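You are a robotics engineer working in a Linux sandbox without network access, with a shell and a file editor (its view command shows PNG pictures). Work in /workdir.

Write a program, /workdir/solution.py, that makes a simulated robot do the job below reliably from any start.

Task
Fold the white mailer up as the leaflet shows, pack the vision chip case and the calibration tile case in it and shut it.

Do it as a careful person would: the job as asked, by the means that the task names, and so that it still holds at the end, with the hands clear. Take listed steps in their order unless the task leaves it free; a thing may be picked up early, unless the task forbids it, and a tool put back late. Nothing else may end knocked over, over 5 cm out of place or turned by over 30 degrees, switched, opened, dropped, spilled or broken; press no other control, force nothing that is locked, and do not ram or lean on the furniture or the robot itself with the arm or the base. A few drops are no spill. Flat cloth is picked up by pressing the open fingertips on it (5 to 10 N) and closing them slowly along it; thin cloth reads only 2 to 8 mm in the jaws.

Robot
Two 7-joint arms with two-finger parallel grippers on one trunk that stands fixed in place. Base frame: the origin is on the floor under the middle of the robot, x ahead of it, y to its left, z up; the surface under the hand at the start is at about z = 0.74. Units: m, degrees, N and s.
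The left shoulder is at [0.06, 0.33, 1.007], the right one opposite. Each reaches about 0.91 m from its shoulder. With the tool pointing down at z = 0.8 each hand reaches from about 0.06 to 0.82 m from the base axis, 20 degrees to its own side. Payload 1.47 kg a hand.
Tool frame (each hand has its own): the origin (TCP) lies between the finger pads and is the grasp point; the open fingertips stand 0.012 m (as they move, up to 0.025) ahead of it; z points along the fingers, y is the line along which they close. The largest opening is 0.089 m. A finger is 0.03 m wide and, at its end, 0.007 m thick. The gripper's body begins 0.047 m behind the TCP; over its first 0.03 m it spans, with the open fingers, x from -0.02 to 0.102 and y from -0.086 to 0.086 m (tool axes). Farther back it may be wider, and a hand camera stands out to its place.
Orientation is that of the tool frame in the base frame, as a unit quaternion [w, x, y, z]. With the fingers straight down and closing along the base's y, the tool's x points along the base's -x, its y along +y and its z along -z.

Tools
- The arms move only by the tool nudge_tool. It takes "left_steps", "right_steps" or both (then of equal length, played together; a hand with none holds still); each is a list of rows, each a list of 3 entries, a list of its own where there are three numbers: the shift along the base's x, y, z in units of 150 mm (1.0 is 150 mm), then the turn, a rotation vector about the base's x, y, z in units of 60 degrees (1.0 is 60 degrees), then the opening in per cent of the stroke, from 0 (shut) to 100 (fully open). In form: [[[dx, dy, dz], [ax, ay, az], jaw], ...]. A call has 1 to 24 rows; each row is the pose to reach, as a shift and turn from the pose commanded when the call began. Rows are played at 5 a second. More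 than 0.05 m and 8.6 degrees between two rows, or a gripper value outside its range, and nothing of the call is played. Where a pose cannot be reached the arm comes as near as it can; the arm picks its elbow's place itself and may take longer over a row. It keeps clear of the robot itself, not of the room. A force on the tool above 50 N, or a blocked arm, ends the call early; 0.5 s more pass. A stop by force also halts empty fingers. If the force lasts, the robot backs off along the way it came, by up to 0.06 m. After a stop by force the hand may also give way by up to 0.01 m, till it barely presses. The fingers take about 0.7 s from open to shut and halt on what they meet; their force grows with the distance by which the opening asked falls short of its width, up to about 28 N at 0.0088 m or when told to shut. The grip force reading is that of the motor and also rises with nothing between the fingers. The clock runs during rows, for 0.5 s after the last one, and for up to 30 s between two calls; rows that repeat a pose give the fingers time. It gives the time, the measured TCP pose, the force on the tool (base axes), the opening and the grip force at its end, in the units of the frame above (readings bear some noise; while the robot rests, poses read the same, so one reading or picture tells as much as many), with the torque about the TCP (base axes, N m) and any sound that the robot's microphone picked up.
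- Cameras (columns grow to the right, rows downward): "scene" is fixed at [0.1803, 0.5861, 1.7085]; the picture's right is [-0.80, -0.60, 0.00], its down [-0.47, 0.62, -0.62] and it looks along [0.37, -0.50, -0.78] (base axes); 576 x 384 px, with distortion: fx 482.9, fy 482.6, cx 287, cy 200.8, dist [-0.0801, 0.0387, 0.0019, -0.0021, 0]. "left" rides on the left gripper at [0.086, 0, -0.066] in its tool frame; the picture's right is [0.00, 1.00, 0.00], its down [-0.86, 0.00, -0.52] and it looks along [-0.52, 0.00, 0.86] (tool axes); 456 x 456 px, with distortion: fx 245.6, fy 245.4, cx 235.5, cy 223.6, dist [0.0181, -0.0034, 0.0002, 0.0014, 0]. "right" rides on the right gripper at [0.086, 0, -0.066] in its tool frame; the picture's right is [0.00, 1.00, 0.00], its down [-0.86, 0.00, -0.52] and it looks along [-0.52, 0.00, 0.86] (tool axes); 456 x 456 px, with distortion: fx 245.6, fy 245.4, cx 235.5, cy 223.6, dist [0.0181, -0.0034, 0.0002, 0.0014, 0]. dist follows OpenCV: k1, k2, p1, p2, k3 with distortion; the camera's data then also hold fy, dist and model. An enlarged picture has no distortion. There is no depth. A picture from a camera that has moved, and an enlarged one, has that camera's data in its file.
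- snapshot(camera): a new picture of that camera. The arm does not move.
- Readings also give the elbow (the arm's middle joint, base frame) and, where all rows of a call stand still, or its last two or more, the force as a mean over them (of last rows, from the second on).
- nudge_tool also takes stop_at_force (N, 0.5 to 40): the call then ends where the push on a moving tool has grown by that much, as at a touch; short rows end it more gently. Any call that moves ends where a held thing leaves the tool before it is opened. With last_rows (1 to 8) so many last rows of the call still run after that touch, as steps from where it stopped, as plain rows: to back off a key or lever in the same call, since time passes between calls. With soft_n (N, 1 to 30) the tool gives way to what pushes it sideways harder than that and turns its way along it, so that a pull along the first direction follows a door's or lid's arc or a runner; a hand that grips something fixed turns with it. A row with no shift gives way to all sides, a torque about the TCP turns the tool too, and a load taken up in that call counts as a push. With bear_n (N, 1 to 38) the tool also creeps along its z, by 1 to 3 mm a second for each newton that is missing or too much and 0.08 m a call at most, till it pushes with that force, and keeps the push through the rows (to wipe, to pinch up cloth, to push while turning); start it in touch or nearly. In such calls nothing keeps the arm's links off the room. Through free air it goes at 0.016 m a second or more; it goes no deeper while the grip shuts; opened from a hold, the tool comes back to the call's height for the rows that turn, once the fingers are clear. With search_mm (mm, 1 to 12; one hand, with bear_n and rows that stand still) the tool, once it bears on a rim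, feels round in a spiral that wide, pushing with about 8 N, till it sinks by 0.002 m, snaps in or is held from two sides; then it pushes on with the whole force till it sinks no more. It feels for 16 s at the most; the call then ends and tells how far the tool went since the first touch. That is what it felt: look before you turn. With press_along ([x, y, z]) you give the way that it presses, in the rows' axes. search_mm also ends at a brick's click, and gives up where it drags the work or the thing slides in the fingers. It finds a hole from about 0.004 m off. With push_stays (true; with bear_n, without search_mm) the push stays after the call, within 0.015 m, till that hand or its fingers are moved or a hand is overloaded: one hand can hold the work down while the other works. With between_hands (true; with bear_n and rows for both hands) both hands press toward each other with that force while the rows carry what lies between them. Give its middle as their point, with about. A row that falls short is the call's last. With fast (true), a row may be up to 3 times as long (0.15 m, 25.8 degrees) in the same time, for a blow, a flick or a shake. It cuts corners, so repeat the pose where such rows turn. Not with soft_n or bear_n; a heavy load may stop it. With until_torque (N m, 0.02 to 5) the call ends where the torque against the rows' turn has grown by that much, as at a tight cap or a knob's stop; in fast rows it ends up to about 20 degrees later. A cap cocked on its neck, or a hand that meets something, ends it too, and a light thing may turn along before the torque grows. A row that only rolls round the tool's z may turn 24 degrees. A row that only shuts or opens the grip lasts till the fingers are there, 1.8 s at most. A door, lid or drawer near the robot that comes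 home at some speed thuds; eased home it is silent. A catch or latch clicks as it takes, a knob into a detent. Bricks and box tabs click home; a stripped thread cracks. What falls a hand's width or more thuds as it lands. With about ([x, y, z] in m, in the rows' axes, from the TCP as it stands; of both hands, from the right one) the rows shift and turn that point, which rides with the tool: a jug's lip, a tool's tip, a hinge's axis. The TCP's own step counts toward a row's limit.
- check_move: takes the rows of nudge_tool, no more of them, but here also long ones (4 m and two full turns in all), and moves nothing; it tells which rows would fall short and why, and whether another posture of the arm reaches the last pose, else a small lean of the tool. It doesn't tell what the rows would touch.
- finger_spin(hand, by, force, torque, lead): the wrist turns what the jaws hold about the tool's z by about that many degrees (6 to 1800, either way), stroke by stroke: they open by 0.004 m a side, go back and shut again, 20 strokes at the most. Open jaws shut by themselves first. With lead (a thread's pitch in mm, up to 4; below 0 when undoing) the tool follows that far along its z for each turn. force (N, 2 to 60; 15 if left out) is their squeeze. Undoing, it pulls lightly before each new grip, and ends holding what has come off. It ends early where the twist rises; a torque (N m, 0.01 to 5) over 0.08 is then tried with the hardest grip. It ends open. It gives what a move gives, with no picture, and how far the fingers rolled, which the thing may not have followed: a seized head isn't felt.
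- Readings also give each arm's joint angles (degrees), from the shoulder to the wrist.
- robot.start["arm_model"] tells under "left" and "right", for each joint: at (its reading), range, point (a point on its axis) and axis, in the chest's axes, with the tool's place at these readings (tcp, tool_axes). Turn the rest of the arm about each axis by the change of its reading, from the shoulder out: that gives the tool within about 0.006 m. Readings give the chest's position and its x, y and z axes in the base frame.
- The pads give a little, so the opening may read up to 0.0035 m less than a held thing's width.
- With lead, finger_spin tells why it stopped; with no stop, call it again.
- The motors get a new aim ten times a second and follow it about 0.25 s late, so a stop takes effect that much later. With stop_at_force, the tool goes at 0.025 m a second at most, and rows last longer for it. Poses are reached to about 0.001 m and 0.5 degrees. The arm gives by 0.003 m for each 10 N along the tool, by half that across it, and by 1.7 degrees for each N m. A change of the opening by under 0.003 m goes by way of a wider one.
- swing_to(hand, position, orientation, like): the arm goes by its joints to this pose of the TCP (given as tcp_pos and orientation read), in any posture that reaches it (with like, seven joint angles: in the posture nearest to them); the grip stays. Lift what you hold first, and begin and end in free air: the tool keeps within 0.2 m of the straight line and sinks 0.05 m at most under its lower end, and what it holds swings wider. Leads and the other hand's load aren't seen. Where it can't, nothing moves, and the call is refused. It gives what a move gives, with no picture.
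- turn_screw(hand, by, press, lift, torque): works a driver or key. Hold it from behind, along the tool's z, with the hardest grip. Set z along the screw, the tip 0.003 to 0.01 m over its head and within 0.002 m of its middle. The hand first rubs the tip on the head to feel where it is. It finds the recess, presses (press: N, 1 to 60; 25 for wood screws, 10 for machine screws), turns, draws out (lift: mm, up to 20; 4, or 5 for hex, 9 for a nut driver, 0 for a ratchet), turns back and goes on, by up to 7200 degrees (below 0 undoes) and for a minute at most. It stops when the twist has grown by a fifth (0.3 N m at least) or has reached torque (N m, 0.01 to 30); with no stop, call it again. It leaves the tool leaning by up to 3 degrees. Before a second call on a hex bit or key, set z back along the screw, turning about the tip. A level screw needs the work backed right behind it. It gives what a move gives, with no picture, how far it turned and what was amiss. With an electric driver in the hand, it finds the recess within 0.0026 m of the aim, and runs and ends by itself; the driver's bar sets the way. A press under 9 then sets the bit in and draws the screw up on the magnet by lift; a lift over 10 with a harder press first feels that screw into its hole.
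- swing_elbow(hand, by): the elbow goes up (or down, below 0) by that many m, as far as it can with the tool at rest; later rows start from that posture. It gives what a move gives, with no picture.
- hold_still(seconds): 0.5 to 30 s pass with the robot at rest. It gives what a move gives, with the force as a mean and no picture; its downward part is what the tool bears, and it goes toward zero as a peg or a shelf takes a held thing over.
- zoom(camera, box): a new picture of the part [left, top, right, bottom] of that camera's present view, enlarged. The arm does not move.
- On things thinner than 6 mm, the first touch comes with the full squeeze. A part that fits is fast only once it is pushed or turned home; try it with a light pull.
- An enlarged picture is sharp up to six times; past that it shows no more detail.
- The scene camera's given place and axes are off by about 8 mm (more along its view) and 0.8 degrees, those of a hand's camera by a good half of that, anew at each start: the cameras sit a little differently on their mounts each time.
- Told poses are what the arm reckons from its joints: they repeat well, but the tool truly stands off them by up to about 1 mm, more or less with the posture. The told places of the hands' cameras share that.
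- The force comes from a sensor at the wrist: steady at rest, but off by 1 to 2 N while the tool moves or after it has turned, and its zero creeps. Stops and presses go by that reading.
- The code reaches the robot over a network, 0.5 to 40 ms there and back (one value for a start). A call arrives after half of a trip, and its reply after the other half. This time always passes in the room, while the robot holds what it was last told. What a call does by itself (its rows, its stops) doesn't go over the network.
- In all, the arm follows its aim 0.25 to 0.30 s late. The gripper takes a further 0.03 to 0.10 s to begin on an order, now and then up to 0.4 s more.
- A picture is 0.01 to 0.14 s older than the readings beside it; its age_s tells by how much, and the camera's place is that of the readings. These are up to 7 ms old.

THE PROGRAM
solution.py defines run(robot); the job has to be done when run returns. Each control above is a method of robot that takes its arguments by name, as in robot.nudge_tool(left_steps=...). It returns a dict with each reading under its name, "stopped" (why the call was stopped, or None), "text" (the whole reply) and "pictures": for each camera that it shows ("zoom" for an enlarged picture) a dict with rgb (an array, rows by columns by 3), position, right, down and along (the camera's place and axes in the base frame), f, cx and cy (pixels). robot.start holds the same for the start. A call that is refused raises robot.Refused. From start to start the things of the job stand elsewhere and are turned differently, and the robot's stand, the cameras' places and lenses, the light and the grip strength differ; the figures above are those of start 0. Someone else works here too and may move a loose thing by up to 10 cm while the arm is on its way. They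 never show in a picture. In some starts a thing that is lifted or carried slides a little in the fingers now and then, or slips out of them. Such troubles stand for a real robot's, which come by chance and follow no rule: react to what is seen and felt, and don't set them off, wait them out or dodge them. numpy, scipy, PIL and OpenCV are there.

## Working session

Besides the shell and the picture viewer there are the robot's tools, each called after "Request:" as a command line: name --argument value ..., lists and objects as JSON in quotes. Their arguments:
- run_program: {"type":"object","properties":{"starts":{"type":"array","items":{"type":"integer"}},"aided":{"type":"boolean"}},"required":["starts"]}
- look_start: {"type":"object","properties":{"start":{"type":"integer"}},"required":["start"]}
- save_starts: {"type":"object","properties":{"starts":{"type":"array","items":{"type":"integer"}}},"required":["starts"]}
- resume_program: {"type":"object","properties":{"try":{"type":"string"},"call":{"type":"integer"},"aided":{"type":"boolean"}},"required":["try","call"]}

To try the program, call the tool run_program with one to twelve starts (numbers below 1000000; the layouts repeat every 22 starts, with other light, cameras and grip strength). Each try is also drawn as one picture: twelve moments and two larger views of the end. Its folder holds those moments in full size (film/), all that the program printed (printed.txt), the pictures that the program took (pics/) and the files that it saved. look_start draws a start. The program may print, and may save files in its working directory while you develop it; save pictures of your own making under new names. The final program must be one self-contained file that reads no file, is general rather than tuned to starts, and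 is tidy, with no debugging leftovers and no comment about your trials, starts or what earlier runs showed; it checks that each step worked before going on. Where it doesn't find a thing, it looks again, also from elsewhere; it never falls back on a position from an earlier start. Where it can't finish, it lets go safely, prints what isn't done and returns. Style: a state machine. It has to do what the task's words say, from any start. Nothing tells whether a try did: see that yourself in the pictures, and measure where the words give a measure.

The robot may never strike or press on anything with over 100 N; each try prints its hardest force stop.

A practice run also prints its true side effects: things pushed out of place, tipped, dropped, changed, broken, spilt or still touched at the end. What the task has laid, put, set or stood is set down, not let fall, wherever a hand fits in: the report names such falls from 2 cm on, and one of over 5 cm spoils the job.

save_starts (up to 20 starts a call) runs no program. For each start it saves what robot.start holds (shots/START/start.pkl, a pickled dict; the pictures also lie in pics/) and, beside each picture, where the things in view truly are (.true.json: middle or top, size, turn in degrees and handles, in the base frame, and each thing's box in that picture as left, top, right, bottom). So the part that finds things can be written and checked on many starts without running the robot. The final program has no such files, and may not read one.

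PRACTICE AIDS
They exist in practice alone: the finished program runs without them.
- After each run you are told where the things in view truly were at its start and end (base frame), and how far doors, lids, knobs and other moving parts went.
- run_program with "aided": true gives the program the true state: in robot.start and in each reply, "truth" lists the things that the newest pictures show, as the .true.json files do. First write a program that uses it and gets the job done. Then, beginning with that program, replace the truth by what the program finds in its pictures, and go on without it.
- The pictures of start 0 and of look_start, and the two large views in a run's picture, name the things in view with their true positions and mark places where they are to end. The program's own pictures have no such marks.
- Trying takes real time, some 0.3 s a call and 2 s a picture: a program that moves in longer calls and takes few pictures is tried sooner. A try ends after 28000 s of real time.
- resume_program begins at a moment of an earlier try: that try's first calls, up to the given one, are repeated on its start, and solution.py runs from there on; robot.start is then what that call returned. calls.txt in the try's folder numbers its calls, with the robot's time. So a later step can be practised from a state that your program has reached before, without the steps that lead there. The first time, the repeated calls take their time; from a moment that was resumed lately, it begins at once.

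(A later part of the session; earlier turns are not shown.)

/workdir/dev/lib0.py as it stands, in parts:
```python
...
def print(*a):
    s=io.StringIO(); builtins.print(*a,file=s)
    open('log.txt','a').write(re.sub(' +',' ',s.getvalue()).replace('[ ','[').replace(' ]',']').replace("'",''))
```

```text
start 7101: the program ran to its end; ended at 837 s after 388 calls; force stops 0; side effects: none; picture: runs/060_start7101/film.png
truly, at the start (base frame, m): white mailer middle [0.57, 0.06, 0.741], turned 27.0 degrees; vision chip case middle [0.688, 0.327, 0.749], turned -137.0 degrees; white mailer inside top [0.569, 0.064, 0.743], turned 27.0 degrees; calibration tile case middle [0.595, -0.288, 0.749], turned 28.0 degrees; white mailer right lid wing middle [0.592, 0.271, 0.741], turned to 0.0 degrees (shut 90.0, open 0.0); white mailer right back ear middle [0.643, 0.196, 0.741], turned to 0.0 degrees (shut 90.0, open 0.0); white mailer lid middle [0.49, 0.218, 0.741], turned to -0.0 degrees (shut 90.0, open 0.0); white mailer back wall middle [0.53, 0.14, 0.741], turned to -0.0 degrees (shut 90.0, open 0.0); white mailer right outer wall middle [0.69, 0.121, 0.741], turned to -0.0 degrees (shut 90.0, open 0.0); white mailer right wall top middle [0.72, 0.136, 0.741], turned to 0.0 degrees (shut 90.0, open 0.0); white mailer left front ear middle [0.498, -0.076, 0.741], turned to -0.0 degrees (shut 90.0, open 0.0); white mailer right inner wall middle [0.75, 0.151, 0.741], turned to 0.0 degrees (shut 90.0, open 0.0); white mailer tuck flap middle [0.452, 0.293, 0.741], turned to -0.0 degrees (shut 90.0, open 0.0); white mailer left wall top middle [0.421, -0.016, 0.741], turned to -0.0 degrees (shut 90.0, open 0.0); white mailer left inner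 wall middle [0.391, -0.031, 0.741], turned to -0.0 degrees (shut 90.0, open 0.0); white mailer left outer wall middle [0.451, -0.001, 0.741], turned to -0.0 degrees (shut 90.0, open 0.0)
truly, at the end (base frame, m): white mailer left wall top middle [0.506, 0.249, 0.803], turned to 89.0 degrees (shut 90.0, open 0.0); white mailer left lid wing middle [0.506, 0.242, 0.778], turned to 89.0 degrees (shut 90.0, open 0.0); white mailer left outer wall middle [0.506, 0.253, 0.772], turned to 89.5 degrees (shut 90.0, open 0.0); white mailer left inner wall middle [0.506, 0.246, 0.773], turned to 90.4 degrees (shut 90.0, open 0.0); white mailer lid middle [0.505, 0.149, 0.8], turned to 91.2 degrees (shut 90.0, open 0.0); white mailer front wall middle [0.445, 0.15, 0.772], turned to 89.3 degrees (shut 90.0, open 0.0); white mailer tuck flap middle [0.448, 0.15, 0.771], turned to 88.3 degrees (shut 90.0, open 0.0); white mailer back wall middle [0.563, 0.148, 0.772], turned to 91.1 degrees (shut 90.0, open 0.0); white mailer right wall top middle [0.503, 0.049, 0.802], turned to 92.3 degrees (shut 90.0, open 0.0); white mailer right lid wing middle [0.504, 0.057, 0.778], turned to 89.1 degrees (shut 90.0, open 0.0); white mailer right inner wall middle [0.503, 0.053, 0.772], turned to 87.0 degrees (shut 90.0, open 0.0); white mailer right outer wall middle [0.503, 0.046, 0.772], turned to 89.6 degrees (shut 90.0, open 0.0)
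truly, parts that move: white mailer right lid wing turns from 90 (shut) to 0 (open) degrees: 0 at the start, 0 to 152.3 on the way, 89.1 at the end; white mailer right back ear turns from 90 (shut) to 0 (open) degrees: 0 at the start, 0 to 144.4 on the way, 89.5 at the end; white mailer lid turns from 90 (shut) to 0 (open) degrees: -0 at the start, -3.2 to 91.3 on the way, 91.2 at the end; white mailer back wall turns from 90 (shut) to 0 (open) degrees: -0 at the start, -4.4 to 133.1 on the way, 91.1 at the end; white mailer right outer wall turns from 90 (shut) to 0 (open) degrees: -0 at the start, -0 to 90.4 on the way, 89.6 at the end; white mailer right wall top turns from 90 (shut) to 0 (open) degrees: 0 at the start, 0 to 99.4 on the way, 92.3 at the end; white mailer left front ear turns from 90 (shut) to 0 (open) degrees: -0 at the start, -27.9 to 161.8 on the way, 89.5 at the end; white mailer right inner wall turns from 90 (shut) to 0 (open) degrees: 0 at the start, 0 to 107.1 on the way, 87 at the end
The mailer is folded, packed and shut.

start 8119: the program ran to its end; ended at 794 s after 377 calls; force stops 0; side effects: none; picture: runs/060_start8119/film.png
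truly, at the start (base frame, m): white mailer middle [0.48, 0.093, 0.741], turned -74.0 degrees; vision chip case middle [0.533, 0.376, 0.749], turned -141.0 degrees; white mailer inside top [0.484, 0.094, 0.743], turned -74.0 degrees; calibration tile case middle [0.644, -0.191, 0.749], turned 48.0 degrees; white mailer left inner wall middle [0.426, 0.286, 0.741], turned to 0.0 degrees (shut 90.0, open 0.0); white mailer left wall top middle [0.435, 0.254, 0.741], turned to 0.0 degrees (shut 90.0, open 0.0); white mailer left outer wall middle [0.444, 0.222, 0.741], turned to -0.0 degrees (shut 90.0, open 0.0); white mailer left front ear middle [0.362, 0.191, 0.741], turned to -0.0 degrees (shut 90.0, open 0.0); white mailer left back ear middle [0.532, 0.238, 0.741], turned to 0.0 degrees (shut 90.0, open 0.0); white mailer right front ear middle [0.429, -0.053, 0.741], turned to -0.0 degrees (shut 90.0, open 0.0); white mailer left lid wing middle [0.622, 0.251, 0.741], turned to 0.0 degrees (shut 90.0, open 0.0); white mailer front wall middle [0.394, 0.069, 0.741], turned to 0.0 degrees (shut 90.0, open 0.0); white mailer right outer wall middle [0.516, -0.036, 0.741], turned to -0.0 degrees (shut 90.0, open 0.0); white mailer right wall top middle [0.525, -0.069, 0.741], turned to 0.0 degrees (shut 90.0, open 0.0); white mailer right inner wall middle [0.534, -0.101, 0.741], turned to 0.0 degrees (shut 90.0, open 0.0); white mailer back wall middle [0.567, 0.117, 0.741], turned to -0.0 degrees (shut 90.0, open 0.0)
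truly, at the end (base frame, m): white mailer left wall top middle [0.493, 0.252, 0.802], turned to 92.4 degrees (shut 90.0, open 0.0); white mailer left lid wing middle [0.493, 0.244, 0.778], turned to 89.0 degrees (shut 90.0, open 0.0); white mailer left outer wall middle [0.493, 0.255, 0.772], turned to 89.6 degrees (shut 90.0, open 0.0); white mailer left inner wall middle [0.493, 0.248, 0.772], turned to 86.9 degrees (shut 90.0, open 0.0); white mailer lid middle [0.493, 0.152, 0.8], turned to 91.1 degrees (shut 90.0, open 0.0); white mailer back wall middle [0.551, 0.152, 0.772], turned to 91.2 degrees (shut 90.0, open 0.0); white mailer front wall middle [0.433, 0.152, 0.772], turned to 89.2 degrees (shut 90.0, open 0.0); white mailer right wall top middle [0.492, 0.052, 0.802], turned to 93.0 degrees (shut 90.0, open 0.0); white mailer right lid wing middle [0.493, 0.059, 0.778], turned to 89.0 degrees (shut 90.0, open 0.0); white mailer right inner wall middle [0.492, 0.055, 0.772], turned to 86.4 degrees (shut 90.0, open 0.0); white mailer right outer wall middle [0.492, 0.048, 0.772], turned to 89.6 degrees (shut 90.0, open 0.0)
truly, parts that move: white mailer left inner wall turns from 90 (shut) to 0 (open) degrees: 0 at the start, 0 to 110.3 on the way, 86.9 at the end; white mailer left wall top turns from 90 (shut) to 0 (open) degrees: 0 at the start, 0 to 99.4 on the way, 92.4 at the end; white mailer left outer wall turns from 90 (shut) to 0 (open) degrees: -0 at the start, -0 to 90.4 on the way, 89.6 at the end; white mailer left front ear turns from 90 (shut) to 0 (open) degrees: -0 at the start, -30.8 to 161.5 on the way, 89.5 at the end; white mailer left back ear turns from 90 (shut) to 0 (open) degrees: 0 at the start, -0.1 to 144.9 on the way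, 89.5 at the end; white mailer right front ear turns from 90 (shut) to 0 (open) degrees: -0 at the start, -30.8 to 160.6 on the way, 89.5 at the end; white mailer left lid wing turns from 90 (shut) to 0 (open) degrees: 0 at the start, -0.4 to 154.5 on the way, 89 at the end; white mailer front wall turns from 90 (shut) to 0 (open) degrees: 0 at the start, -9 to 147.7 on the way, 89.2 at the end
The mailer is folded, packed and shut.

start 9134: the program ran to its end; ended at 819 s after 384 calls; force stops 0; side effects: none; picture: runs/060_start9134/film.png
truly, at the start (base frame, m): white mailer middle [0.562, -0.059, 0.741], turned 9.0 degrees; vision chip case middle [0.659, 0.304, 0.749], turned 66.0 degrees; white mailer inside top [0.562, -0.055, 0.743], turned 9.0 degrees; calibration tile case middle [0.663, -0.278, 0.749], turned -133.0 degrees; white mailer left front ear middle [0.452, -0.166, 0.741], turned to -0.0 degrees (shut 90.0, open 0.0); white mailer front wall middle [0.576, -0.147, 0.741], turned to 0.0 degrees (shut 90.0, open 0.0); white mailer left lid wing middle [0.421, 0.099, 0.741], turned to 0.0 degrees (shut 90.0, open 0.0); white mailer left wall top middle [0.396, -0.086, 0.741], turned to -0.0 degrees (shut 90.0, open 0.0); white mailer left outer wall middle [0.43, -0.081, 0.741], turned to -0.0 degrees (shut 90.0, open 0.0); white mailer left inner wall middle [0.364, -0.091, 0.741], turned to -0.0 degrees (shut 90.0, open 0.0); white mailer tuck flap middle [0.521, 0.199, 0.741], turned to -0.0 degrees (shut 90.0, open 0.0); white mailer lid middle [0.534, 0.116, 0.741], turned to -0.0 degrees (shut 90.0, open 0.0); white mailer left back ear middle [0.424, 0.008, 0.741], turned to 0.0 degrees (shut 90.0,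 open 0.0); white mailer back wall middle [0.548, 0.029, 0.741], turned to -0.0 degrees (shut 90.0, open 0.0); white mailer right lid wing middle [0.647, 0.135, 0.741], turned to 0.0 degrees (shut 90.0, open 0.0); white mailer right front ear middle [0.701, -0.126, 0.741], turned to -0.0 degrees (shut 90.0, open 0.0)
truly, at the end (base frame, m): white mailer left wall top middle [0.494, 0.25, 0.802], turned to 92.0 degrees (shut 90.0, open 0.0); white mailer left lid wing middle [0.494, 0.242, 0.778], turned to 90.0 degrees (shut 90.0, open 0.0); white mailer left outer wall middle [0.494, 0.253, 0.772], turned to 89.6 degrees (shut 90.0, open 0.0); white mailer left inner wall middle [0.494, 0.246, 0.772], turned to 87.3 degrees (shut 90.0, open 0.0); white mailer lid middle [0.493, 0.15, 0.8], turned to 91.2 degrees (shut 90.0, open 0.0); white mailer back wall middle [0.551, 0.149, 0.772], turned to 91.1 degrees (shut 90.0, open 0.0); white mailer front wall middle [0.433, 0.151, 0.772], turned to 89.2 degrees (shut 90.0, open 0.0); white mailer tuck flap middle [0.436, 0.151, 0.771], turned to 88.4 degrees (shut 90.0, open 0.0); white mailer right wall top middle [0.491, 0.05, 0.802], turned to 92.7 degrees (shut 90.0, open 0.0); white mailer right lid wing middle [0.492, 0.058, 0.778], turned to 90.8 degrees (shut 90.0, open 0.0); white mailer right inner wall middle [0.491, 0.054, 0.772], turned to 86.6 degrees (shut 90.0, open 0.0); white mailer right outer wall middle [0.491, 0.046, 0.772], turned to 89.6 degrees (shut 90.0, open 0.0)
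truly, parts that move: white mailer left front ear turns from 90 (shut) to 0 (open) degrees: -0 at the start, -28.5 to 160.6 on the way, 89.5 at the end; white mailer front wall turns from 90 (shut) to 0 (open) degrees: 0 at the start, -9.6 to 147.1 on the way, 89.2 at the end; white mailer left lid wing turns from 90 (shut) to 0 (open) degrees: 0 at the start, -0.4 to 153.3 on the way, 90 at the end; white mailer left wall top turns from 90 (shut) to 0 (open) degrees: -0 at the start, -0 to 98.5 on the way, 92 at the end; white mailer left outer wall turns from 90 (shut) to 0 (open) degrees: -0 at the start, -0 to 90.4 on the way, 89.6 at the end; white mailer left inner wall turns from 90 (shut) to 0 (open) degrees: -0 at the start, -0 to 110.4 on the way, 87.3 at the end; white mailer tuck flap turns from 90 (shut) to 0 (open) degrees: -0 at the start, -0.3 to 120.9 on the way, 88.4 at the end; white mailer lid turns from 90 (shut) to 0 (open) degrees: -0 at the start, -3.7 to 91.2 on the way, 91.2 at the end
The mailer is folded, packed and shut.

start 10163: the program ran to its end; ended at 795 s after 370 calls; force stops 0; side effects: none; picture: runs/060_start10163/film.png
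truly, at the start (base frame, m): white mailer middle [0.513, 0.042, 0.741], turned -50.0 degrees; vision chip case middle [0.48, 0.334, 0.749], turned -117.0 degrees; white mailer inside top [0.516, 0.044, 0.743], turned -50.0 degrees; calibration tile case middle [0.506, -0.321, 0.749], turned -132.0 degrees; white mailer right front ear middle [0.526, -0.112, 0.741], turned to -0.0 degrees (shut 90.0, open 0.0); white mailer left wall top middle [0.405, 0.171, 0.741], turned to 0.0 degrees (shut 90.0, open 0.0); white mailer left inner wall middle [0.384, 0.196, 0.741], turned to 0.0 degrees (shut 90.0, open 0.0); white mailer left outer wall middle [0.427, 0.145, 0.741], turned to -0.0 degrees (shut 90.0, open 0.0); white mailer left back ear middle [0.5, 0.195, 0.741], turned to 0.0 degrees (shut 90.0, open 0.0); white mailer front wall middle [0.444, -0.015, 0.741], turned to 0.0 degrees (shut 90.0, open 0.0); white mailer left front ear middle [0.364, 0.082, 0.741], turned to -0.0 degrees (shut 90.0, open 0.0); white mailer right outer wall middle [0.599, -0.061, 0.741], turned to -0.0 degrees (shut 90.0, open 0.0); white mailer left lid wing middle [0.577, 0.244, 0.741], turned to 0.0 degrees (shut 90.0, open 0.0); white mailer right wall top middle [0.62, -0.087, 0.741], turned to 0.0 degrees (shut 90.0, open 0.0); white mailer right inner wall middle [0.642, -0.113, 0.741], turned to 0.0 degrees (shut 90.0, open 0.0); white mailer back wall middle [0.582, 0.099, 0.741], turned to -0.0 degrees (shut 90.0, open 0.0)
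truly, at the end (base frame, m): white mailer left wall top middle [0.496, 0.252, 0.802], turned to 92.2 degrees (shut 90.0, open 0.0); white mailer left lid wing middle [0.497, 0.244, 0.778], turned to 89.9 degrees (shut 90.0, open 0.0); white mailer left outer wall middle [0.496, 0.255, 0.772], turned to 89.6 degrees (shut 90.0, open 0.0); white mailer left inner wall middle [0.496, 0.248, 0.772], turned to 87.1 degrees (shut 90.0, open 0.0); white mailer lid middle [0.498, 0.152, 0.8], turned to 91.6 degrees (shut 90.0, open 0.0); white mailer back wall middle [0.555, 0.152, 0.772], turned to 90.7 degrees (shut 90.0, open 0.0); white mailer front wall middle [0.438, 0.151, 0.772], turned to 89.7 degrees (shut 90.0, open 0.0); white mailer tuck flap middle [0.441, 0.151, 0.771], turned to 87.9 degrees (shut 90.0, open 0.0); white mailer right wall top middle [0.497, 0.051, 0.802], turned to 93.1 degrees (shut 90.0, open 0.0); white mailer right lid wing middle [0.498, 0.059, 0.778], turned to 89.0 degrees (shut 90.0, open 0.0); white mailer right inner wall middle [0.497, 0.055, 0.772], turned to 86.2 degrees (shut 90.0, open 0.0); white mailer right outer wall middle [0.497, 0.048, 0.772], turned to 89.6 degrees (shut 90.0, open 0.0)
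truly, parts that move: white mailer right front ear turns from 90 (shut) to 0 (open) degrees: -0 at the start, -27.9 to 159.6 on the way, 89.5 at the end; white mailer left wall top turns from 90 (shut) to 0 (open) degrees: 0 at the start, 0 to 98.7 on the way, 92.2 at the end; white mailer left inner wall turns from 90 (shut) to 0 (open) degrees: 0 at the start, 0 to 109.9 on the way, 87.1 at the end; white mailer left outer wall turns from 90 (shut) to 0 (open) degrees: -0 at the start, -0 to 90.5 on the way, 89.6 at the end; white mailer left back ear turns from 90 (shut) to 0 (open) degrees: 0 at the start, -0.1 to 144.7 on the way, 89.5 at the end; white mailer front wall turns from 90 (shut) to 0 (open) degrees: 0 at the start, -9 to 146.8 on the way, 89.7 at the end; white mailer left front ear turns from 90 (shut) to 0 (open) degrees: -0 at the start, -27.9 to 161.9 on the way, 89.5 at the end; white mailer right outer wall turns from 90 (shut) to 0 (open) degrees: -0 at the start, -0 to 90.5 on the way, 89.6 at the end
The mailer is folded, packed and shut.
```

```bash
cd /workdir && cmp solution.py bak/solution_060.py && echo same && ls -d runs/060* && ls runs/060_start1002 && ls runs/060_start1002/pics | tail -5 && cat > /tmp/tile060.py <<'E'
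import glob,re,os,cv2,numpy as np
S=[1002,2017,3033,4049,5066,6081,7101,8119,9134,10163]
A=[];B=[]
for s in S:
    f=sorted(glob.glob(f'runs/060_start{s}/pics/*.png'),key=lambda p:int(re.match(r'\d+',os.path.basename(p)).group()))
    a=cv2.imread(f[-3])[90:270,105:365].copy(); b=cv2.imread(f[-1])[35:215,50:310].copy()
    a=cv2.resize(a,None,fx=1.4,fy=1.4);b=cv2.resize(b,None,fx=1.4,fy=1.4)
    for im in (a,b): cv2.putText(im,str(s),(4,18),0,0.6,(0,0,255),2)
    A.append(a);B.append(b)
im=np.vstack([np.hstack(A[:5]),np.hstack(B[:5]),np.hstack(A[5:]),np.hstack(B[5:])])
cv2.imwrite('/workdir/tile060.png',im);print(im.shape)
E
python3 /tmp/tile060.py; for s in 1002 2017 3033 4049 5066 6081 7101 8119 9134 10163; do echo == $s; tail -n 4 runs/060_start$s/printed.txt; done
```

```text
same
runs/060_start1002
runs/060_start10163
runs/060_start2017
runs/060_start3033
runs/060_start4049
runs/060_start5066
runs/060_start6081
runs/060_start7101
runs/060_start8119
runs/060_start9134
calls.txt
film
film.png
pics
printed.txt
solution.py
382_left.png
404_left.json
404_left.png
407_right.json
407_right.png
(1008, 1820, 3)
== 1002
The mailer is folded, packed and shut.
== 2017
The mailer is folded, packed and shut.
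== 3033
The mailer is folded, packed and shut.
== 4049
The mailer is folded, packed and shut.
== 5066
The mailer is folded, packed and shut.
== 6081
The mailer is folded, packed and shut.
== 7101
The mailer is folded, packed and shut.
== 8119
The mailer is folded, packed and shut.
== 9134
The mailer is folded, packed and shut.
== 10163
The mailer is folded, packed and shut.
```

View /workdir/tile060.png

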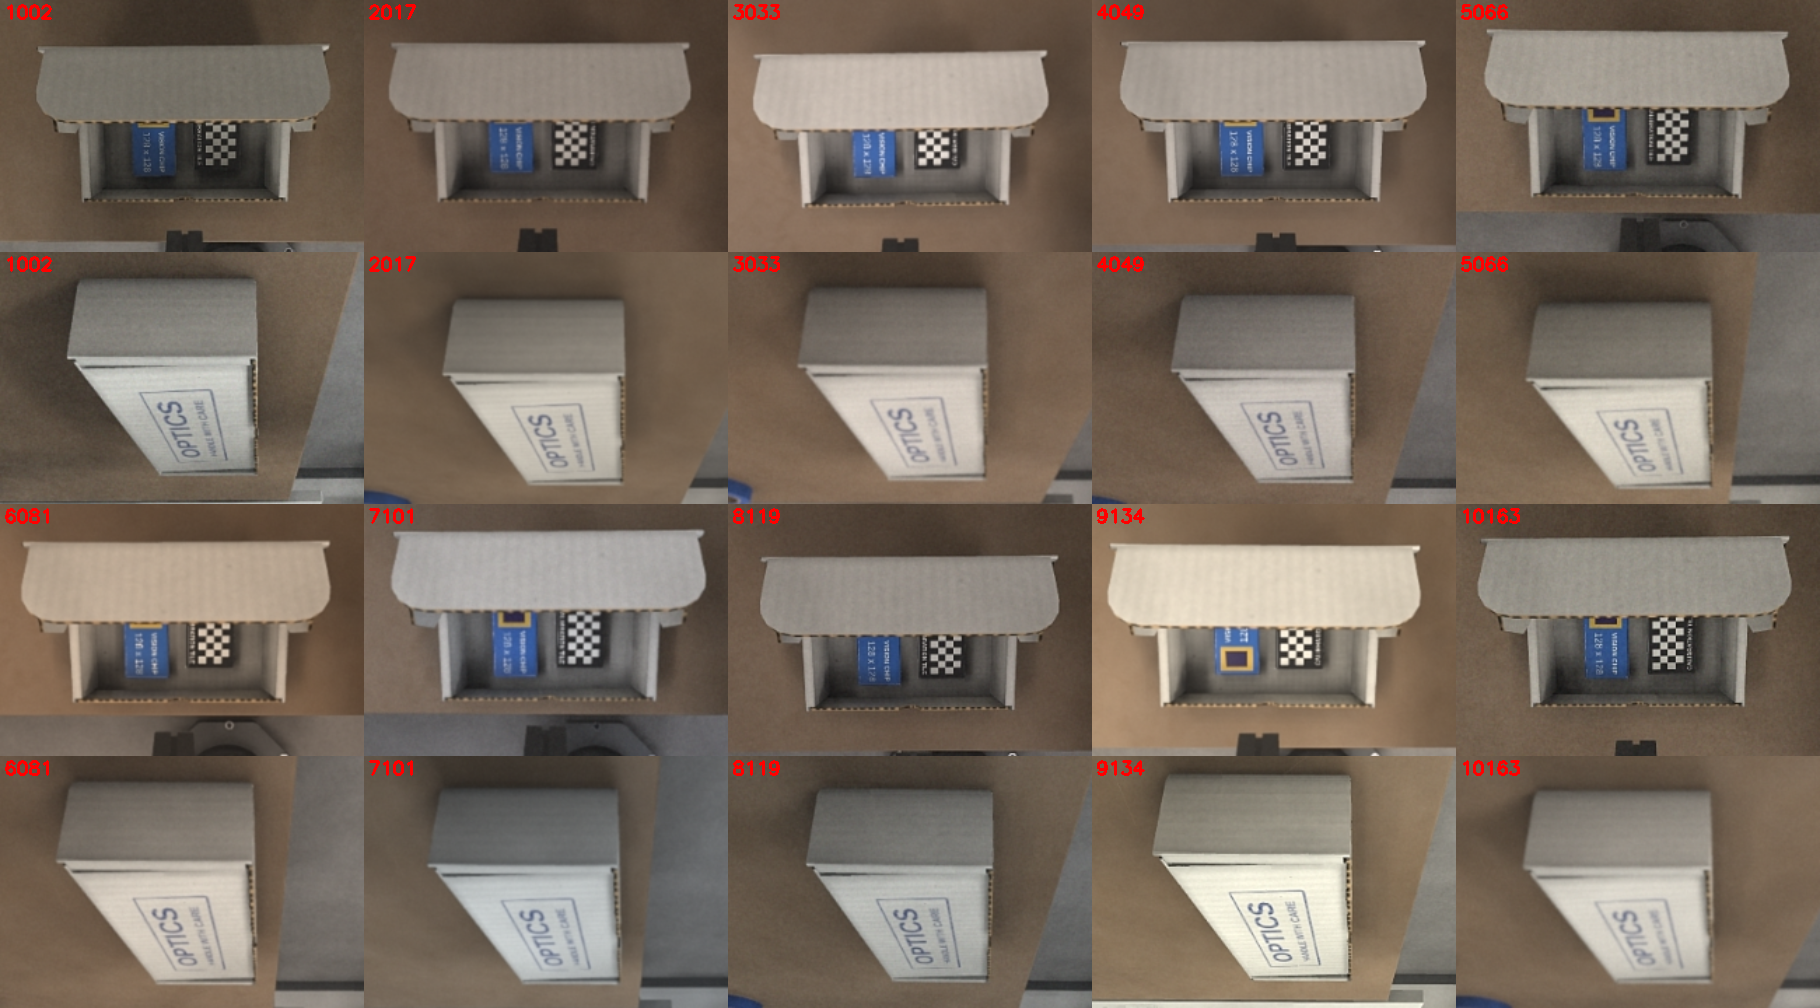

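```bash
cd /workdir && cmp solution.py runs/060_start1002/solution.py && echo "same as run"; python3 -m py_compile solution.py && echo compiles; grep -nE "^(import|from) " solution.py; echo ---; grep -nEi "truth|open\(|imwrite|imread|pickle|dbg|debug|TODO|start [0-9]|run [0-9]|sleep" solution.py; echo ---; grep -n "print(" solution.py
```

```text
same as run
compiles
6:import itertools
7:import re
8:from collections import namedtuple
9:from enum import Enum
10:from functools import partial
12:import cv2
13:import numpy as np
14:from scipy.spatial.transform import Rotation
---
1113:        self.todo, self.tries = self.stages(), 0
1167:        self.ran_through = self.attempt(self.raise_elbows, self.todo[0].act, self.folder.let_go)
1187:        self.todo, self.tries = self.todo[1:], 0
1188:        return State.WORK if self.todo else State.PARK
1192:        if self.tries == self.todo[0].tries:
1198:        if self.todo:
1199:            print("Not done: " + "; ".join(stage.name for stage in self.todo) + ".")
1211:            print(f"Trying to {self.todo[0].name if self.todo else 'clear the hands'}: {trouble}")
1220:        stage = self.todo[0]
---
1199:            print("Not done: " + "; ".join(stage.name for stage in self.todo) + ".")
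1201:            print("The mailer is folded, packed and shut.")
1211:            print(f"Trying to {self.todo[0].name if self.todo else 'clear the hands'}: {trouble}")
```

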